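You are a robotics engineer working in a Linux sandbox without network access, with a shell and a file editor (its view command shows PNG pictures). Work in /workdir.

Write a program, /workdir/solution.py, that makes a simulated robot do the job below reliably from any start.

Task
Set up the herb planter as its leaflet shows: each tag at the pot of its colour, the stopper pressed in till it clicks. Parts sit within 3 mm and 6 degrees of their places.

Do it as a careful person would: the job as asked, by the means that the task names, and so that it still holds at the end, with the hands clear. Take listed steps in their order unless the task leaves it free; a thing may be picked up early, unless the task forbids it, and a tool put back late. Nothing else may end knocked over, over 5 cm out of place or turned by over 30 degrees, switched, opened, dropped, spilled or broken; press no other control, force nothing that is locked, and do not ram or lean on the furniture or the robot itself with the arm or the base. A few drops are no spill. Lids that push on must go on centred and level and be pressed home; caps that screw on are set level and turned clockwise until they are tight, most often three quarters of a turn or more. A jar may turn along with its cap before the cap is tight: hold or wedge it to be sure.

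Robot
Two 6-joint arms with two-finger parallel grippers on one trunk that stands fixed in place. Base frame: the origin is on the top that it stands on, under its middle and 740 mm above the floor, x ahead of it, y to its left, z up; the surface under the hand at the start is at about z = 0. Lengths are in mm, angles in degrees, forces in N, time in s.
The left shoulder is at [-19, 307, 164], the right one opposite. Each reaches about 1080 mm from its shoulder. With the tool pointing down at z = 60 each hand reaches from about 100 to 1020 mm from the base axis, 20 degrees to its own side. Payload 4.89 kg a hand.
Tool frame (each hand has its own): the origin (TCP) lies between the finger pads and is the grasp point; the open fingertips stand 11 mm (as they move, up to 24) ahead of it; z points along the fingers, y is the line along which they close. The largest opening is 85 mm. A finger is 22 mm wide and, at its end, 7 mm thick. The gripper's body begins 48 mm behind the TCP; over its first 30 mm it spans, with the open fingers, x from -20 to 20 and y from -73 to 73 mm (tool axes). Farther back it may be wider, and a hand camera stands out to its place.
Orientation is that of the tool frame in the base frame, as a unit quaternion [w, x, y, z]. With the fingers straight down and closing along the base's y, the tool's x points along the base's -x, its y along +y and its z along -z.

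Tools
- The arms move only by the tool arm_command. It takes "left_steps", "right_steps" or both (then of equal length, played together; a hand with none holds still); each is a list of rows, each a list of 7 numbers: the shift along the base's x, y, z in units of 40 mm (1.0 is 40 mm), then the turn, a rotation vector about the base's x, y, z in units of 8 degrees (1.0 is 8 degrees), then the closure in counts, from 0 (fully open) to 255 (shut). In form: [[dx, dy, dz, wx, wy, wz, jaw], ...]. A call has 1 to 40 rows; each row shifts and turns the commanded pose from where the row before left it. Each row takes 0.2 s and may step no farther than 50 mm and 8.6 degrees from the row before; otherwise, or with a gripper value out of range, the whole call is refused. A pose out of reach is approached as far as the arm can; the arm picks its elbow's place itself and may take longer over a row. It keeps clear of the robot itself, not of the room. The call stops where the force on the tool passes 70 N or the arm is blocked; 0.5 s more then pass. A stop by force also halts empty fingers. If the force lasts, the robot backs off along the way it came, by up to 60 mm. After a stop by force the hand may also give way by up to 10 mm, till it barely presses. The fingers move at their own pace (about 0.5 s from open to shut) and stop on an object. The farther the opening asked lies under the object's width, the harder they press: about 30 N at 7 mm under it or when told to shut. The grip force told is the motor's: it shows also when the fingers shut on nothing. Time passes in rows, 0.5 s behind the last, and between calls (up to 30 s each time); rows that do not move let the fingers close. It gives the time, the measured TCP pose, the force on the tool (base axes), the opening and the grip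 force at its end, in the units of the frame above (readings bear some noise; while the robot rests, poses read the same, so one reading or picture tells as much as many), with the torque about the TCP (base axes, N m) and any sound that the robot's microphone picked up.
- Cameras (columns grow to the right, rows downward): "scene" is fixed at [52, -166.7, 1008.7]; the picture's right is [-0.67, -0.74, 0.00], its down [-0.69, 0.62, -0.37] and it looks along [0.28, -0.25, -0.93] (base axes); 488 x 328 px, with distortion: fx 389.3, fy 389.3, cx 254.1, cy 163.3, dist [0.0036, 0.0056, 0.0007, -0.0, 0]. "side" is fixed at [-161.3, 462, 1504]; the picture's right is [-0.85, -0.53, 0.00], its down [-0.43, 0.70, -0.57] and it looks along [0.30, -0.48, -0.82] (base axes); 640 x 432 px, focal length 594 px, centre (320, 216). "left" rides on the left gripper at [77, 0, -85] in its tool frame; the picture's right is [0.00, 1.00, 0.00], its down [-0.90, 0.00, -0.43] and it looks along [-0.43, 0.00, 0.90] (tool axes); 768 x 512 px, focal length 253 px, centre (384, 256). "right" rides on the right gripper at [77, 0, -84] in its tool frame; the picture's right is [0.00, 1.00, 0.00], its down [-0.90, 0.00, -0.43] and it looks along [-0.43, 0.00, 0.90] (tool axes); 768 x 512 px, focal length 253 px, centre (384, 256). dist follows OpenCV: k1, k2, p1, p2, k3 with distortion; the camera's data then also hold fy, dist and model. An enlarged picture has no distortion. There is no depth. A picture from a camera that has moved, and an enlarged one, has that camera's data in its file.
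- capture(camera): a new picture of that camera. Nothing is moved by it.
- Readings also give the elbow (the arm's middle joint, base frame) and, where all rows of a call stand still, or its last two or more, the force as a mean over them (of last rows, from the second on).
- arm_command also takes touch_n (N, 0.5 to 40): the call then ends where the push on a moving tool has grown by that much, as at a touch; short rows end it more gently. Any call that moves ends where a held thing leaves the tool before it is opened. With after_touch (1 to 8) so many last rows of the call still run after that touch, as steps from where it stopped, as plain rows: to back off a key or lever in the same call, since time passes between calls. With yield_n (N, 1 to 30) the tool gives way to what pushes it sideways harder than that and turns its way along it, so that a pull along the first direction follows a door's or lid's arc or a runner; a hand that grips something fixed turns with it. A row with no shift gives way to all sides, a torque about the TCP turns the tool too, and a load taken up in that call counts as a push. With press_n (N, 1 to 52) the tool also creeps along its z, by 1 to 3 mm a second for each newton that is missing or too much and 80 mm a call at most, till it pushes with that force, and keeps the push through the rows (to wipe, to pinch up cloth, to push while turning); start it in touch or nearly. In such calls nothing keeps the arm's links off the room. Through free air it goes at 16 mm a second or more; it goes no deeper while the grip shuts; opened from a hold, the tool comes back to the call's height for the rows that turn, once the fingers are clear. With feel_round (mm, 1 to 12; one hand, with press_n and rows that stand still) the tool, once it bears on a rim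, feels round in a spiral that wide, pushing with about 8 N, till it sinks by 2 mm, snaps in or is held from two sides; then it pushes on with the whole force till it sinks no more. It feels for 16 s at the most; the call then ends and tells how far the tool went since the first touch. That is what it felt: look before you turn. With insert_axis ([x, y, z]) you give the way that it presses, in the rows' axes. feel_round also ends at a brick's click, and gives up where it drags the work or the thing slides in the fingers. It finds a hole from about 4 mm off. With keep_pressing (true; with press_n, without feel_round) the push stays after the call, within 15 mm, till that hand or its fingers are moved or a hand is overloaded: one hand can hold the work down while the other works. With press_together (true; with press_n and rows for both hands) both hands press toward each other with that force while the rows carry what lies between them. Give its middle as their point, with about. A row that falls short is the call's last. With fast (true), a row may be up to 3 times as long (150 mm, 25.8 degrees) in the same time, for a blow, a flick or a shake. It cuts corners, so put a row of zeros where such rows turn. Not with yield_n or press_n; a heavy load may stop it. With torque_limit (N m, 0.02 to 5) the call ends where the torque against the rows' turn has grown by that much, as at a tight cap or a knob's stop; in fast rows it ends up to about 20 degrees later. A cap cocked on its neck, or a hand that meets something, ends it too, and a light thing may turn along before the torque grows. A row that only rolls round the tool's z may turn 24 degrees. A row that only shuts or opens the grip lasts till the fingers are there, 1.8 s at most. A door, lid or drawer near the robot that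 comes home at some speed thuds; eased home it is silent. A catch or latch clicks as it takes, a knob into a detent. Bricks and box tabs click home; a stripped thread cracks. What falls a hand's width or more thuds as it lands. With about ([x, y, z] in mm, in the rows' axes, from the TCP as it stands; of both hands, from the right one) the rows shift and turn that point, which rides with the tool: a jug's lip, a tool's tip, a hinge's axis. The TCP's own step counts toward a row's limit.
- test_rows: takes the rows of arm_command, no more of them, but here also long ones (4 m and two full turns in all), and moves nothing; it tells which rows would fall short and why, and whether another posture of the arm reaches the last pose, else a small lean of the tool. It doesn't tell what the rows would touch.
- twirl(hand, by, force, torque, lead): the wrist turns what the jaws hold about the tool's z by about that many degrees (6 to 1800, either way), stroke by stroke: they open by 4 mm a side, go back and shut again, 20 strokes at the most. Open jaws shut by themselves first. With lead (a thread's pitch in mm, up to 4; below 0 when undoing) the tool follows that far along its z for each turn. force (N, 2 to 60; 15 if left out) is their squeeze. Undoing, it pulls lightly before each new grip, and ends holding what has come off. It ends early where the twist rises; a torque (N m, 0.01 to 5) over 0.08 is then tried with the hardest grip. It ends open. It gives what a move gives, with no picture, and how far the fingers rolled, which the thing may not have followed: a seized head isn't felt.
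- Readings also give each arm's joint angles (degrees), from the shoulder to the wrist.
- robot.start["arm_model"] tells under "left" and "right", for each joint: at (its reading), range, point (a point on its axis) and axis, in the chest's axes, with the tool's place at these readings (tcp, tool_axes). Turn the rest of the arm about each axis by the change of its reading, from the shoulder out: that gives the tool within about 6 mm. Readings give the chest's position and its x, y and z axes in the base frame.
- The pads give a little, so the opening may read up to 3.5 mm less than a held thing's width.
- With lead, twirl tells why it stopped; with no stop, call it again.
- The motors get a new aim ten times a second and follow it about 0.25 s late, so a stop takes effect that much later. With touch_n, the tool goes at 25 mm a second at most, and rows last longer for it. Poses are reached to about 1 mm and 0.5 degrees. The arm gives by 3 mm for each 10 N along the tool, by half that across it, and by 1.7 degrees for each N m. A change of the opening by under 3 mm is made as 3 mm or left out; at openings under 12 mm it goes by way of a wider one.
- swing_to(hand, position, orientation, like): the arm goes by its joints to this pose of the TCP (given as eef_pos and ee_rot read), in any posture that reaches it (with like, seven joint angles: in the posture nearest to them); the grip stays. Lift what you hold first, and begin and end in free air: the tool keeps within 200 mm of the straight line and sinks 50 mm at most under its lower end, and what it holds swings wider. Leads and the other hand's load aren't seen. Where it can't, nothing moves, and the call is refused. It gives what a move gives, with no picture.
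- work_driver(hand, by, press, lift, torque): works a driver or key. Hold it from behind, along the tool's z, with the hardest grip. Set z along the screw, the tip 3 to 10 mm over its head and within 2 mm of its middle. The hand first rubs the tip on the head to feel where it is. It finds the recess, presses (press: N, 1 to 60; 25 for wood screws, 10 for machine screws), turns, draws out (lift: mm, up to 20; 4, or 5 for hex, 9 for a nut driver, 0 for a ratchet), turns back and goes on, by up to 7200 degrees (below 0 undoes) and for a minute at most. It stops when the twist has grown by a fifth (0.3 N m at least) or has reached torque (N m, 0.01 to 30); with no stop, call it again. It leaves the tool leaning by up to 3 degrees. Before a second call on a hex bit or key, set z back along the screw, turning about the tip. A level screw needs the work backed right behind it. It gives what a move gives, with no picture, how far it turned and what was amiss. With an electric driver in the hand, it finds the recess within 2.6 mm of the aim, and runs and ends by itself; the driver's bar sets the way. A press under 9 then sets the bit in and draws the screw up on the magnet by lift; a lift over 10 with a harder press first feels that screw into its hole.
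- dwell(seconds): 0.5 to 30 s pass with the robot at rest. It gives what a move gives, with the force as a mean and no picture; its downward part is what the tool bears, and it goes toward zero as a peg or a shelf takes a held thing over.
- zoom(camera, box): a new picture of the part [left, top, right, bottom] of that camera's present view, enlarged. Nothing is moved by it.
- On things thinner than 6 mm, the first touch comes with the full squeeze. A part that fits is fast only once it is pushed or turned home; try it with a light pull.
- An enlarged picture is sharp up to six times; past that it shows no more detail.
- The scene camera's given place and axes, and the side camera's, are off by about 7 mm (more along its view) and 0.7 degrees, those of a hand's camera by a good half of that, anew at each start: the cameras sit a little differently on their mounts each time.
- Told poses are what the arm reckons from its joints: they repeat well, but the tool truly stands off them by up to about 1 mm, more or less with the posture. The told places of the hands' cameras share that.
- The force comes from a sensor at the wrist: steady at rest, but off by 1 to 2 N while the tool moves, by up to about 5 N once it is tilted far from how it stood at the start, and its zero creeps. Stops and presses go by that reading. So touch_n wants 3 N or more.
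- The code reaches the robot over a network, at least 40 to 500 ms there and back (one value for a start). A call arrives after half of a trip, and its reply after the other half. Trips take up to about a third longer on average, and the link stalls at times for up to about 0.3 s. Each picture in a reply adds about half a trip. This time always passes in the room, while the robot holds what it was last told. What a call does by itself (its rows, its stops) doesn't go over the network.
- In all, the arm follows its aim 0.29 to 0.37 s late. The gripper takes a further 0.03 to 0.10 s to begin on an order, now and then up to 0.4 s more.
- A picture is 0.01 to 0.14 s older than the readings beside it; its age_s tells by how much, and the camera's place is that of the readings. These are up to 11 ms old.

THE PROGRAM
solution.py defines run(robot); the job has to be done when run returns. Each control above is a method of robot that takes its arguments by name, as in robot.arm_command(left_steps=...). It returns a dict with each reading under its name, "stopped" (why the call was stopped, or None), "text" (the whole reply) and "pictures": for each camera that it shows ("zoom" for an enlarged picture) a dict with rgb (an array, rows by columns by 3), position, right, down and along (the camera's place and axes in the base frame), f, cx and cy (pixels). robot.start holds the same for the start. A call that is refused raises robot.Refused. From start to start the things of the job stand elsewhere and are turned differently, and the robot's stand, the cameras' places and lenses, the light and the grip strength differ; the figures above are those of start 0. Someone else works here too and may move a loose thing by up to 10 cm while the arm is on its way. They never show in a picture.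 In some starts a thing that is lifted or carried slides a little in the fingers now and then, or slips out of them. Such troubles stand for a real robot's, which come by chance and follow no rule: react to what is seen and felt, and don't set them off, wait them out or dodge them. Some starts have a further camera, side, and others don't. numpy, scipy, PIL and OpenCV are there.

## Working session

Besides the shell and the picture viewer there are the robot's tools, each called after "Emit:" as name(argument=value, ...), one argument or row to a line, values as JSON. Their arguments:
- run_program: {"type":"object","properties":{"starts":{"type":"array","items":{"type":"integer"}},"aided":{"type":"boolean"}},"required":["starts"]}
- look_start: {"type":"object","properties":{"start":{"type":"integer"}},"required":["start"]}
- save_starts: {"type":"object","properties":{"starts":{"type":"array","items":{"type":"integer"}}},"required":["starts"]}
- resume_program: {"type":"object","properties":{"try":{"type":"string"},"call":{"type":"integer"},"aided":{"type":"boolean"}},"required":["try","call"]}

Start 0 reads:
clock: 0.0
left_eef_pos: [473.6, -33.8, 292.4]
left_ee_rot: [0.0, -0.001, 1.0, 0.0]
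left_contact_force: [0.0, 0.0, 0.0]
left_ft_torque: [0.0, 0.0, 0.0]
left_grip_width: 85.1
left_grasp_force: 0.1
left_joint angles: [35.1, 14.9, 0.0, 81.0, 95.9, 90.0, 35.1]
left_elbow: [145.0, 352.1, 575.0]
right_eef_pos: [369.2, -490.6, 321.8]
right_ee_rot: [0.0, 0.0, 1.0, 0.0]
right_contact_force: [0.0, 0.0, 0.0]
right_ft_torque: [0.0, 0.0, 0.0]
right_grip_width: 85.1
right_grasp_force: 0.1
right_joint angles: [-38.0, -28.7, 0.0, 114.8, 86.1, 90.0, -37.9]
right_elbow: [-96.1, -289.1, 536.9]
chest position: [-0.1, -0.0, 164.2]
chest axes: [[1.0, 0.0004, 0.0], [-0.0004, 1.0, 0.0], [0.0, 0.0, 1.0]]
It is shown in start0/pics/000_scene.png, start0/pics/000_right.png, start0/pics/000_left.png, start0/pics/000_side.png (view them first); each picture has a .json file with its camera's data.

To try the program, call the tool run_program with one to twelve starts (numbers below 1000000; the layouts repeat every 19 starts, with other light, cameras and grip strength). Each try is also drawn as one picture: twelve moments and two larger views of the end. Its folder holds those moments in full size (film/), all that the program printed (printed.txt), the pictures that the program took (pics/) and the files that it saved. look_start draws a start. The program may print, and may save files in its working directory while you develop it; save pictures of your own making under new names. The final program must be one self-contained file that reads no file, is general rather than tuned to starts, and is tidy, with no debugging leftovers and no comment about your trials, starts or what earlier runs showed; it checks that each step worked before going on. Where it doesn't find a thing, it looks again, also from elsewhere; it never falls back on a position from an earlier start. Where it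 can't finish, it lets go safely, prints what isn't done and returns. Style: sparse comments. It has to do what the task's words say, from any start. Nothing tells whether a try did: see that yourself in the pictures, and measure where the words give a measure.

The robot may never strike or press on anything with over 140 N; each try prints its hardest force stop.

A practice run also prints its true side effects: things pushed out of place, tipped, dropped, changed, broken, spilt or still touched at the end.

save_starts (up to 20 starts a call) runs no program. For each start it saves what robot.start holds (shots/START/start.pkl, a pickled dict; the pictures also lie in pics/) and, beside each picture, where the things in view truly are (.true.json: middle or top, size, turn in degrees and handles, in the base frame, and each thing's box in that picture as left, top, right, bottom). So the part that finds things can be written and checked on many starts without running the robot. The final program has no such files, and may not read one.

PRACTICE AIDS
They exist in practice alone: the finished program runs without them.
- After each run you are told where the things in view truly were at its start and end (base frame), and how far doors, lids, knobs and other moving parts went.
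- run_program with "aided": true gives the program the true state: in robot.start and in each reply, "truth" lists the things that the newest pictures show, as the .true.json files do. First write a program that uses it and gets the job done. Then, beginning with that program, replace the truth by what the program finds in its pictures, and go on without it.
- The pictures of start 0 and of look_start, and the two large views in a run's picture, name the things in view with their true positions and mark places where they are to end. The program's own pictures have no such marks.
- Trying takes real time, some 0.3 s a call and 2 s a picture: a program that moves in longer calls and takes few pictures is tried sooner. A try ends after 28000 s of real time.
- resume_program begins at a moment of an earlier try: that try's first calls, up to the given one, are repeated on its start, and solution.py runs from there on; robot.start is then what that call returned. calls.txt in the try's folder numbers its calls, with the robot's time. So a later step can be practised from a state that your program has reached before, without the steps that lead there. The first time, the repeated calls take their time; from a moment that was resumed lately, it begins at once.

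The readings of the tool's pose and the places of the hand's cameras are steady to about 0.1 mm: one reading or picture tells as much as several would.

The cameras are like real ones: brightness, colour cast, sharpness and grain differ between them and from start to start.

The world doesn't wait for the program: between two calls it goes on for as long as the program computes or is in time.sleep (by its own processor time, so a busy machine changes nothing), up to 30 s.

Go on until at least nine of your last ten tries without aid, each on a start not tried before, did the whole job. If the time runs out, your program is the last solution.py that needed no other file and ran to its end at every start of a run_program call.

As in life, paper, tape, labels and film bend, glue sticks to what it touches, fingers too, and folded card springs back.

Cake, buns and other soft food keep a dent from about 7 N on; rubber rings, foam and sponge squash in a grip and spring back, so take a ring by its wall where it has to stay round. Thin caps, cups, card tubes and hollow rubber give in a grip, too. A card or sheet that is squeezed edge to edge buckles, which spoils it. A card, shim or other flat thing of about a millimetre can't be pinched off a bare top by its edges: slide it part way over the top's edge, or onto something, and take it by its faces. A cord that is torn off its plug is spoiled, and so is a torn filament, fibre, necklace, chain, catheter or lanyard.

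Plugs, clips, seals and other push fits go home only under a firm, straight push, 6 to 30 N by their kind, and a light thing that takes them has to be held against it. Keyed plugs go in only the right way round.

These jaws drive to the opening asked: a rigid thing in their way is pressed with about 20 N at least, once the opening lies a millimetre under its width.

```bash
cd /workdir; ls -laR . | head -50; cat start0/pics/*.json; nproc; free -g; python3 -V
```

```text
.:
total 16
drwxr-xr-x  4 agent agent 4096 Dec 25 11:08 .
drwxr-xr-x 22 root  root  4096 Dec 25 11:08 ..
drwxr-xr-x  2 agent agent 4096 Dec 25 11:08 pics
drwxr-xr-x  3 agent agent 4096 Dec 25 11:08 start0

./pics:
total 8
drwxr-xr-x 2 agent agent 4096 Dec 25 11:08 .
drwxr-xr-x 4 agent agent 4096 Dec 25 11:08 ..

./start0:
total 12
drwxr-xr-x 3 agent agent 4096 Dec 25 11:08 .
drwxr-xr-x 4 agent agent 4096 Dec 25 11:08 ..
drwxr-xr-x 2 agent agent 4096 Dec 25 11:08 pics

./start0/pics:
total 1784
drwxr-xr-x 2 agent agent   4096 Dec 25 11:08 .
drwxr-xr-x 3 agent agent   4096 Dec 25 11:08 ..
-rw-r--r-- 1 agent agent    192 Jan  1  1970 000_left.json
-rw-r--r-- 1 agent agent 544034 Jan  1  1970 000_left.png
-rw-r--r-- 1 agent agent    193 Jan  1  1970 000_right.json
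-rw-r--r-- 1 agent agent 487333 Jan  1  1970 000_right.png
-rw-r--r-- 1 agent agent    269 Jan  1  1970 000_scene.json
-rw-r--r-- 1 agent agent 257758 Jan  1  1970 000_scene.png
-rw-r--r-- 1 agent agent    196 Jan  1  1970 000_side.json
-rw-r--r-- 1 agent agent 511172 Jan  1  1970 000_side.png
{"position": [396.5, -33.2, 376.4], "right": [-0.0023, 1.0, 0.0003], "down": [0.9021, 0.0019, 0.4318], "along": [0.4318, 0.0013, -0.9021], "f": 253.2, "cx": 384.0, "cy": 256.0, "age_s": 0.028}{"position": [292.0, -490.1, 404.8], "right": [-0.0009, 1.0, 0.0001], "down": [0.9021, 0.0008, 0.4316], "along": [0.4316, 0.0005, -0.9021], "f": 253.2, "cx": 384.0, "cy": 256.0, "age_s": 0.048}{"position": [52.0, -166.7, 1008.7], "right": [-0.6671, -0.745, 0.0], "down": [-0.6913, 0.619, -0.3726], "along": [0.2776, -0.2486, -0.928], "f": 389.3, "cx": 254.1, "cy": 163.3, "fy": 389.3, "dist": [0.0036, 0.0056, 0.0007, -0.0, 0], "model": "radial", "age_s": 0.049}{"position": [-161.3, 462.0, 1504.0], "right": [-0.85, -0.5267, 0.0], "down": [-0.4337, 0.6999, -0.5675], "along": [0.2989, -0.4824, -0.8233], "f": 593.5, "cx": 320.0, "cy": 216.0, "age_s": 0.082}2
               total        used        free      shared  buff/cache   available
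Mem:               3           0           3           0           0           3
Swap:              0           0           0
Python 3.13.15
```

View /workdir/start0/pics/000_scene.png

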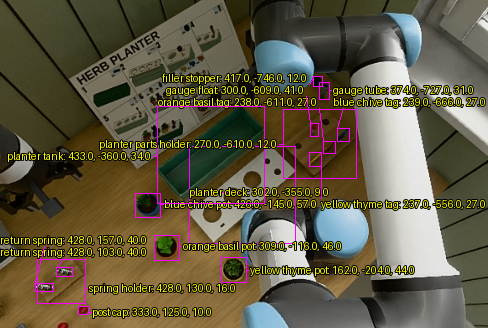

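View /workdir/start0/pics/000_right.png

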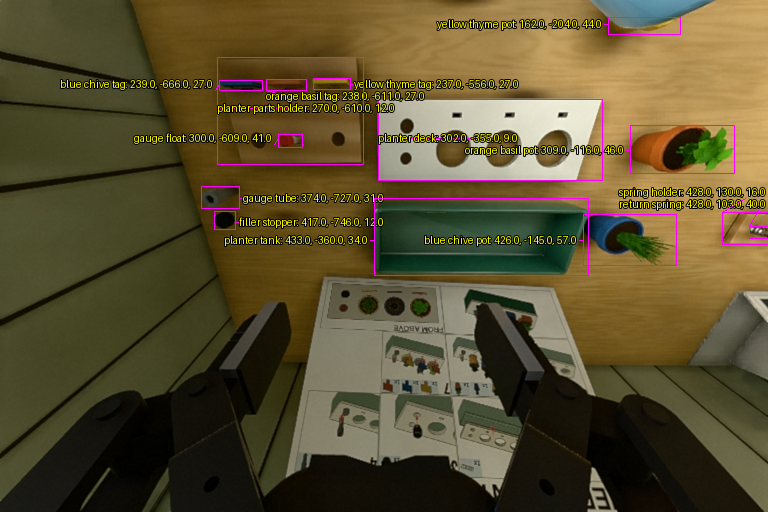

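View /workdir/start0/pics/000_left.png

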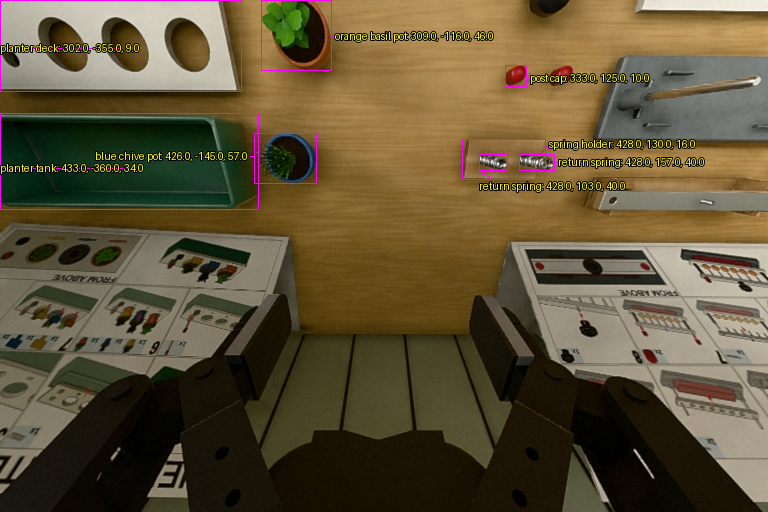

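View /workdir/start0/pics/000_side.png

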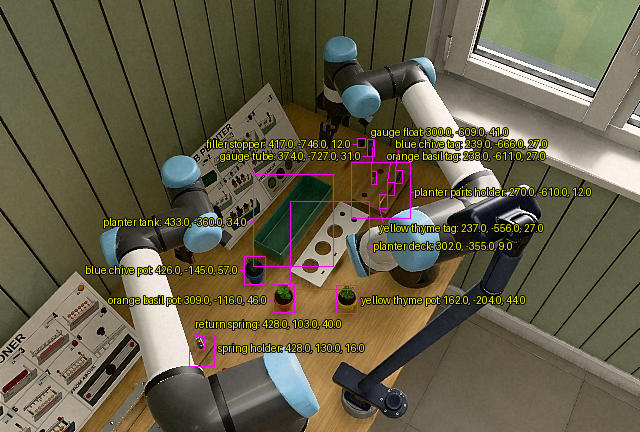

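Emit:
save_starts(
  starts=[0,1,2,3,4,5,6,7,8,9,10,11,12,13,14,15,16,17,18],
)

```text
shots/0: start.pkl, pics/000_scene.true.json, pics/000_right.true.json, pics/000_left.true.json, pics/000_side.true.json
shots/1: start.pkl, pics/000_scene.true.json, pics/000_right.true.json, pics/000_left.true.json, pics/000_side.true.json
shots/2: start.pkl, pics/000_scene.true.json, pics/000_right.true.json, pics/000_left.true.json, pics/000_side.true.json
shots/3: start.pkl, pics/000_scene.true.json, pics/000_right.true.json, pics/000_left.true.json, pics/000_side.true.json
shots/4: start.pkl, pics/000_scene.true.json, pics/000_right.true.json, pics/000_left.true.json, pics/000_side.true.json
shots/5: start.pkl, pics/000_scene.true.json, pics/000_right.true.json, pics/000_left.true.json, pics/000_side.true.json
shots/6: start.pkl, pics/000_scene.true.json, pics/000_right.true.json, pics/000_left.true.json, pics/000_side.true.json
shots/7: start.pkl, pics/000_scene.true.json, pics/000_right.true.json, pics/000_left.true.json, pics/000_side.true.json
shots/8: start.pkl, pics/000_scene.true.json, pics/000_right.true.json, pics/000_left.true.json, pics/000_side.true.json
shots/9: start.pkl, pics/000_scene.true.json, pics/000_right.true.json, pics/000_left.true.json, pics/000_side.true.json
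shots/10: start.pkl, pics/000_scene.true.json, pics/000_right.true.json, pics/000_left.true.json, pics/000_side.true.json
shots/11: start.pkl, pics/000_scene.true.json, pics/000_right.true.json, pics/000_left.true.json, pics/000_side.true.json
shots/12: start.pkl, pics/000_scene.true.json, pics/000_right.true.json, pics/000_left.true.json, pics/000_side.true.json
shots/13: start.pkl, pics/000_scene.true.json, pics/000_right.true.json, pics/000_left.true.json, pics/000_side.true.json
shots/14: start.pkl, pics/000_scene.true.json, pics/000_right.true.json, pics/000_left.true.json, pics/000_side.true.json
shots/15: start.pkl, pics/000_scene.true.json, pics/000_right.true.json, pics/000_left.true.json, pics/000_side.true.json
shots/16: start.pkl, pics/000_scene.true.json, pics/000_right.true.json, pics/000_left.true.json, pics/000_side.true.json
shots/17: start.pkl, pics/000_scene.true.json, pics/000_right.true.json, pics/000_left.true.json, pics/000_side.true.json
shots/18: start.pkl, pics/000_scene.true.json, pics/000_right.true.json, pics/000_left.true.json, pics/000_side.true.json
```

```bash
cd /workdir; ls shots/0 shots/0/pics; cat shots/0/pics/000_scene.true.json; echo; cat shots/0/pics/000_right.true.json; python3 -c "
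import pickle
d=pickle.load(open('shots/0/start.pkl','rb'))
for k,v in d.items():
    if k!='pictures': print(k,repr(v)[:3000])
for k,v in d['pictures'].items(): print(k,{a:(b if a!='rgb' else b.shape) for a,b in v.items()})
"; pip list 2>/dev/null
```

```text
shots/0:
pics
start.pkl

shots/0/pics:
000_left.json
000_left.png
000_left.true.json
000_right.json
000_right.png
000_right.true.json
000_scene.json
000_scene.png
000_scene.true.json
000_side.json
000_side.png
000_side.true.json
{"time_s": 0.0, "things": [{"name": "planter deck", "centre": [302.0, -355.0, 9.0], "size": [290.0, 102.0, 17.0], "yaw": -90.0, "tilt": 0, "foot_top_z": [0.0, 17.0], "box": [189, 146, 295, 243]}, {"name": "orange basil pot", "centre": [309.0, -116.0, 46.0], "size": [56.0, 56.0, 92.0], "yaw": -33.0, "tilt": 0, "foot_top_z": [0.0, 92.0], "box": [154, 235, 179, 260]}, {"name": "orange basil tag", "centre": [238.0, -611.0, 27.0], "size": [40.0, 5.0, 44.0], "yaw": -89.0, "tilt": 0, "foot_top_z": [5.0, 49.0], "box": [323, 141, 335, 153]}, {"name": "blue chive pot", "centre": [426.0, -145.0, 57.0], "size": [56.0, 56.0, 114.0], "yaw": -35.0, "tilt": 0, "foot_top_z": [0.0, 114.0], "box": [135, 193, 160, 217]}, {"name": "blue chive tag", "centre": [239.0, -666.0, 27.0], "size": [40.0, 5.0, 44.0], "yaw": -89.0, "tilt": 0, "foot_top_z": [5.0, 49.0], "box": [337, 128, 349, 141]}, {"name": "yellow thyme pot", "centre": [162.0, -204.0, 44.0], "size": [56.0, 56.0, 88.0], "yaw": -142.0, "tilt": 0, "foot_top_z": [0.0, 88.0], "box": [221, 257, 246, 282]}, {"name": "yellow thyme tag", "centre": [237.0, -556.0, 27.0], "size": [40.0, 5.0, 44.0], "yaw": -89.0, "tilt": 0, "foot_top_z": [5.0, 49.0], "box": [309, 152, 321, 166]}, {"name": "gauge tube", "centre": [374.0, -727.0, 31.0], "size": [22.0, 22.0, 62.0], "yaw":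 70.0, "tilt": 0, "foot_top_z": [0.0, 62.0], "box": [319, 82, 329, 99]}, {"name": "gauge float", "centre": [300.0, -609.0, 41.0], "size": [14.0, 14.0, 72.0], "yaw": -89.0, "tilt": 0, "foot_top_z": [5.0, 77.0], "box": [310, 123, 318, 136]}, {"name": "filler stopper", "centre": [417.0, -746.0, 12.0], "size": [25.0, 25.0, 24.0], "yaw": 95.0, "tilt": 0, "foot_top_z": [0.0, 24.0], "box": [313, 76, 322, 86]}, {"name": "return spring", "centre": [428.0, 103.0, 40.0], "size": [14.0, 14.0, 56.0], "yaw": -90.0, "tilt": 0, "foot_top_z": [12.0, 68.0], "box": [56, 267, 72, 276]}, {"name": "return spring", "centre": [428.0, 157.0, 40.0], "size": [14.0, 14.0, 56.0], "yaw": -90.0, "tilt": 0, "foot_top_z": [12.0, 68.0], "box": [35, 283, 53, 291]}, {"name": "planter tank", "centre": [433.0, -360.0, 34.0], "size": [290.0, 102.0, 68.0], "yaw": -90.0, "tilt": 0, "foot_top_z": [0.0, 68.0], "box": [157, 106, 264, 203]}, {"name": "spring holder", "centre": [428.0, 130.0, 16.0], "size": [100.0, 50.0, 32.0], "yaw": -90.0, "tilt": 0, "foot_top_z": [0.0, 32.0], "box": [37, 259, 85, 303]}, {"name": "planter parts holder", "centre": [270.0, -610.0, 12.0], "size": [170.0, 120.0, 23.0], "yaw": -89.0, "tilt": 0, "foot_top_z": [0.0, 23.0], "box": [283, 109, 356, 178]}, {"name": "post cap", "centre": [333.0, 125.0, 10.0], "size": [18.0, 18.0, 20.0], "yaw": -90.0, "tilt": 0, "foot_top_z": [0.0, 21.0], "box": [78, 306, 88, 314]}]}
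{"time_s": 0.0, "things": [{"name": "planter deck", "centre": [302.0, -355.0, 9.0], "size": [290.0, 102.0, 17.0], "yaw": -90.0, "tilt": 0, "foot_top_z": [0.0, 17.0], "box": [378, 99, 602, 180]}, {"name": "orange basil pot", "centre": [309.0, -116.0, 46.0], "size": [56.0, 56.0, 92.0], "yaw": -33.0, "tilt": 0, "foot_top_z": [0.0, 92.0], "box": [630, 125, 734, 173]}, {"name": "orange basil tag", "centre": [238.0, -611.0, 27.0], "size": [40.0, 5.0, 44.0], "yaw": -89.0, "tilt": 0, "foot_top_z": [5.0, 49.0], "box": [266, 79, 306, 90]}, {"name": "blue chive pot", "centre": [426.0, -145.0, 57.0], "size": [56.0, 56.0, 114.0], "yaw": -35.0, "tilt": 0, "foot_top_z": [0.0, 114.0], "box": [583, 214, 676, 265]}, {"name": "blue chive tag", "centre": [239.0, -666.0, 27.0], "size": [40.0, 5.0, 44.0], "yaw": -89.0, "tilt": 0, "foot_top_z": [5.0, 49.0], "box": [219, 80, 262, 90]}, {"name": "yellow thyme pot", "centre": [162.0, -204.0, 44.0], "size": [56.0, 56.0, 88.0], "yaw": -142.0, "tilt": 0, "foot_top_z": [0.0, 88.0], "box": [608, 17, 680, 34]}, {"name": "yellow thyme tag", "centre": [237.0, -556.0, 27.0], "size": [40.0, 5.0, 44.0], "yaw": -89.0, "tilt": 0, "foot_top_z": [5.0, 49.0], "box": [313, 78, 350, 89]}, {"name": "gauge tube", "centre": [374.0, -727.0, 31.0], "size": [22.0, 22.0, 62.0], "yaw": 70.0, "tilt": 0, "foot_top_z": [0.0, 62.0], "box": [201, 186, 239, 208]}, {"name": "gauge float", "centre": [300.0, -609.0, 41.0], "size": [14.0, 14.0, 72.0], "yaw": -89.0, "tilt": 0, "foot_top_z": [5.0, 77.0], "box": [278, 134, 302, 147]}, {"name": "filler stopper", "centre": [417.0, -746.0, 12.0], "size": [25.0, 25.0, 24.0], "yaw": 95.0, "tilt": 0, "foot_top_z": [0.0, 24.0], "box": [214, 211, 235, 229]}, {"name": "return spring", "centre": [428.0, 103.0, 40.0], "size": [14.0, 14.0, 56.0],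 "yaw": -90.0, "tilt": 0, "foot_top_z": [12.0, 68.0], "box": [749, 226, 768, 238]}, {"name": "return spring", "centre": [428.0, 157.0, 40.0], "size": [14.0, 14.0, 56.0], "yaw": -90.0, "tilt": 0, "foot_top_z": [12.0, 68.0]}, {"name": "planter tank", "centre": [433.0, -360.0, 34.0], "size": [290.0, 102.0, 68.0], "yaw": -90.0, "tilt": 0, "foot_top_z": [0.0, 68.0], "box": [374, 198, 588, 275]}, {"name": "spring holder", "centre": [428.0, 130.0, 16.0], "size": [100.0, 50.0, 32.0], "yaw": -90.0, "tilt": 0, "foot_top_z": [0.0, 32.0], "box": [722, 212, 768, 244]}, {"name": "planter parts holder", "centre": [270.0, -610.0, 12.0], "size": [170.0, 120.0, 23.0], "yaw": -89.0, "tilt": 0, "foot_top_z": [0.0, 23.0], "box": [217, 57, 363, 164]}, {"name": "post cap", "centre": [333.0, 125.0, 10.0], "size": [18.0, 18.0, 20.0], "yaw": -90.0, "tilt": 0, "foot_top_z": [0.0, 21.0]}]}stopped None
text 'clock: 0.0\nleft_eef_pos: [473.6, -33.8, 292.4]\nleft_ee_rot: [0.0, -0.001, 1.0, 0.0]\nleft_contact_force: [0.0, 0.0, 0.0]\nleft_ft_torque: [0.0, 0.0, 0.0]\nleft_grip_width: 85.1\nleft_grasp_force: 0.1\nleft_joint angles: [35.1, 14.9, 0.0, 81.0, 95.9, 90.0, 35.1]\nleft_elbow: [145.0, 352.1, 575.0]\nright_eef_pos: [369.2, -490.6, 321.8]\nright_ee_rot: [0.0, 0.0, 1.0, 0.0]\nright_contact_force: [0.0, 0.0, 0.0]\nright_ft_torque: [0.0, 0.0, 0.0]\nright_grip_width: 85.1\nright_grasp_force: 0.1\nright_joint angles: [-38.0, -28.7, 0.0, 114.8, 86.1, 90.0, -37.9]\nright_elbow: [-96.1, -289.1, 536.9]\nchest position: [-0.1, -0.0, 164.2]\nchest axes: [[1.0, 0.0004, 0.0], [-0.0004, 1.0, 0.0], [0.0, 0.0, 1.0]]'
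clock 0.0
left_eef_pos [473.6, -33.8, 292.4]
left_ee_rot [0.0, -0.001, 1.0, 0.0]
left_contact_force [0.0, 0.0, 0.0]
left_ft_torque [0.0, 0.0, 0.0]
left_grip_width 85.1
left_grasp_force 0.1
left_joint angles [35.1, 14.9, 0.0, 81.0, 95.9, 90.0, 35.1]
left_elbow [145.0, 352.1, 575.0]
right_eef_pos [369.2, -490.6, 321.8]
right_ee_rot [0.0, 0.0, 1.0, 0.0]
right_contact_force [0.0, 0.0, 0.0]
right_ft_torque [0.0, 0.0, 0.0]
right_grip_width 85.1
right_grasp_force 0.1
right_joint angles [-38.0, -28.7, 0.0, 114.8, 86.1, 90.0, -37.9]
right_elbow [-96.1, -289.1, 536.9]
chest position [-0.1, -0.0, 164.2]
chest axes [[1.0, 0.0004, 0.0], [-0.0004, 1.0, 0.0], [0.0, 0.0, 1.0]]
arm_model {'left': {'at': [35.06, 14.91, 0.0, 81.0, 95.89, 90.01, 35.09], 'range': [[-170.0, 170.0], [-95.0, 112.0], [0.0, 0.0], [2.0, 164.0], [-66.0, 273.0], [-170.0, 170.0], [-175.0, 175.0]], 'point': [[60.0, 420.0, 0.0], [-19.3, 307.0, 0.0], [-19.3, 307.0, 0.0], [145.5, 351.4, 410.7], [464.7, 127.5, 370.4], [391.7, 23.5, 370.4], [473.6, -33.9, 270.3]], 'axis': [[0.0, 0.0, -1.0], [0.5744, 0.8186, 0.0], [0.0, 0.0, 0.0], [0.5744, 0.8186, 0.0], [-0.5744, -0.8186, 0.0], [0.8186, -0.5744, -0.0003], [0.0001, -0.0003, 1.0]], 'slides': [False, False, False, False, False, False, False], 'tcp': [473.6, -33.8, 128.3], 'tool_axes': [[-1.0, -0.0005, 0.0001], [-0.0005, 1.0, 0.0003], [-0.0001, 0.0003, -1.0]]}, 'right': {'at': [-37.97, -28.68, 0.0, 114.75, 86.07, 90.0, -37.94], 'range': [[-170.0, 170.0], [-95.0, 112.0], [0.0, 0.0], [2.0, 164.0], [-66.0, 273.0], [-170.0, 170.0], [-175.0, 175.0]], 'point': [[60.0, -420.0, 0.0], [144.9, -311.2, 0.0], [144.9, -311.2, 0.0], [-96.5, -289.0, 372.9], [211.8, -529.6, 399.7], [290.0, -429.5, 399.7], [368.8, -491.0, 299.7]], 'axis': [[0.0, 0.0, 1.0], [0.6152, 0.7884, 0.0], [0.0, 0.0, 0.0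], [0.6152, 0.7884, 0.0], [-0.6152, -0.7884, 0.0], [-0.7884, 0.6152, 0.0], [0.0, 0.0, -1.0]], 'slides': [False, False, False, False, False, False, False], 'tcp': [368.8, -491.0, 157.7], 'tool_axes': [[-1.0, 0.0005, 0.0], [0.0005, 1.0, 0.0], [0.0, 0.0, -1.0]]}}
scene {'position': array([  52. , -166.7, 1008.7]), 'right': array([-0.6671, -0.745 ,  0.    ]), 'down': array([-0.6913,  0.619 , -0.3726]), 'along': array([ 0.2776, -0.2486, -0.928 ]), 'f': 389.3, 'cx': 254.1, 'cy': 163.3, 'fy': 389.3, 'dist': array([ 0.0036,  0.0056,  0.0007, -0.    ,  0.    ]), 'model': 'radial', 'age_s': 0.049, 'rgb': (328, 488, 3)}
right {'position': array([ 292. , -490.1,  404.8]), 'right': array([-9.e-04,  1.e+00,  1.e-04]), 'down': array([9.021e-01, 8.000e-04, 4.316e-01]), 'along': array([ 4.316e-01,  5.000e-04, -9.021e-01]), 'f': 253.2, 'cx': 384.0, 'cy': 256.0, 'age_s': 0.048, 'rgb': (512, 768, 3)}
left {'position': array([396.5, -33.2, 376.4]), 'right': array([-2.3e-03,  1.0e+00,  3.0e-04]), 'down': array([0.9021, 0.0019, 0.4318]), 'along': array([ 0.4318,  0.0013, -0.9021]), 'f': 253.2, 'cx': 384.0, 'cy': 256.0, 'age_s': 0.028, 'rgb': (512, 768, 3)}
side {'position': array([-161.3,  462. , 1504. ]), 'right': array([-0.85  , -0.5267,  0.    ]), 'down': array([-0.4337,  0.6999, -0.5675]), 'along': array([ 0.2989, -0.4824, -0.8233]), 'f': 593.5, 'cx': 320.0, 'cy': 216.0, 'age_s': 0.082, 'rgb': (432, 640, 3)}
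```

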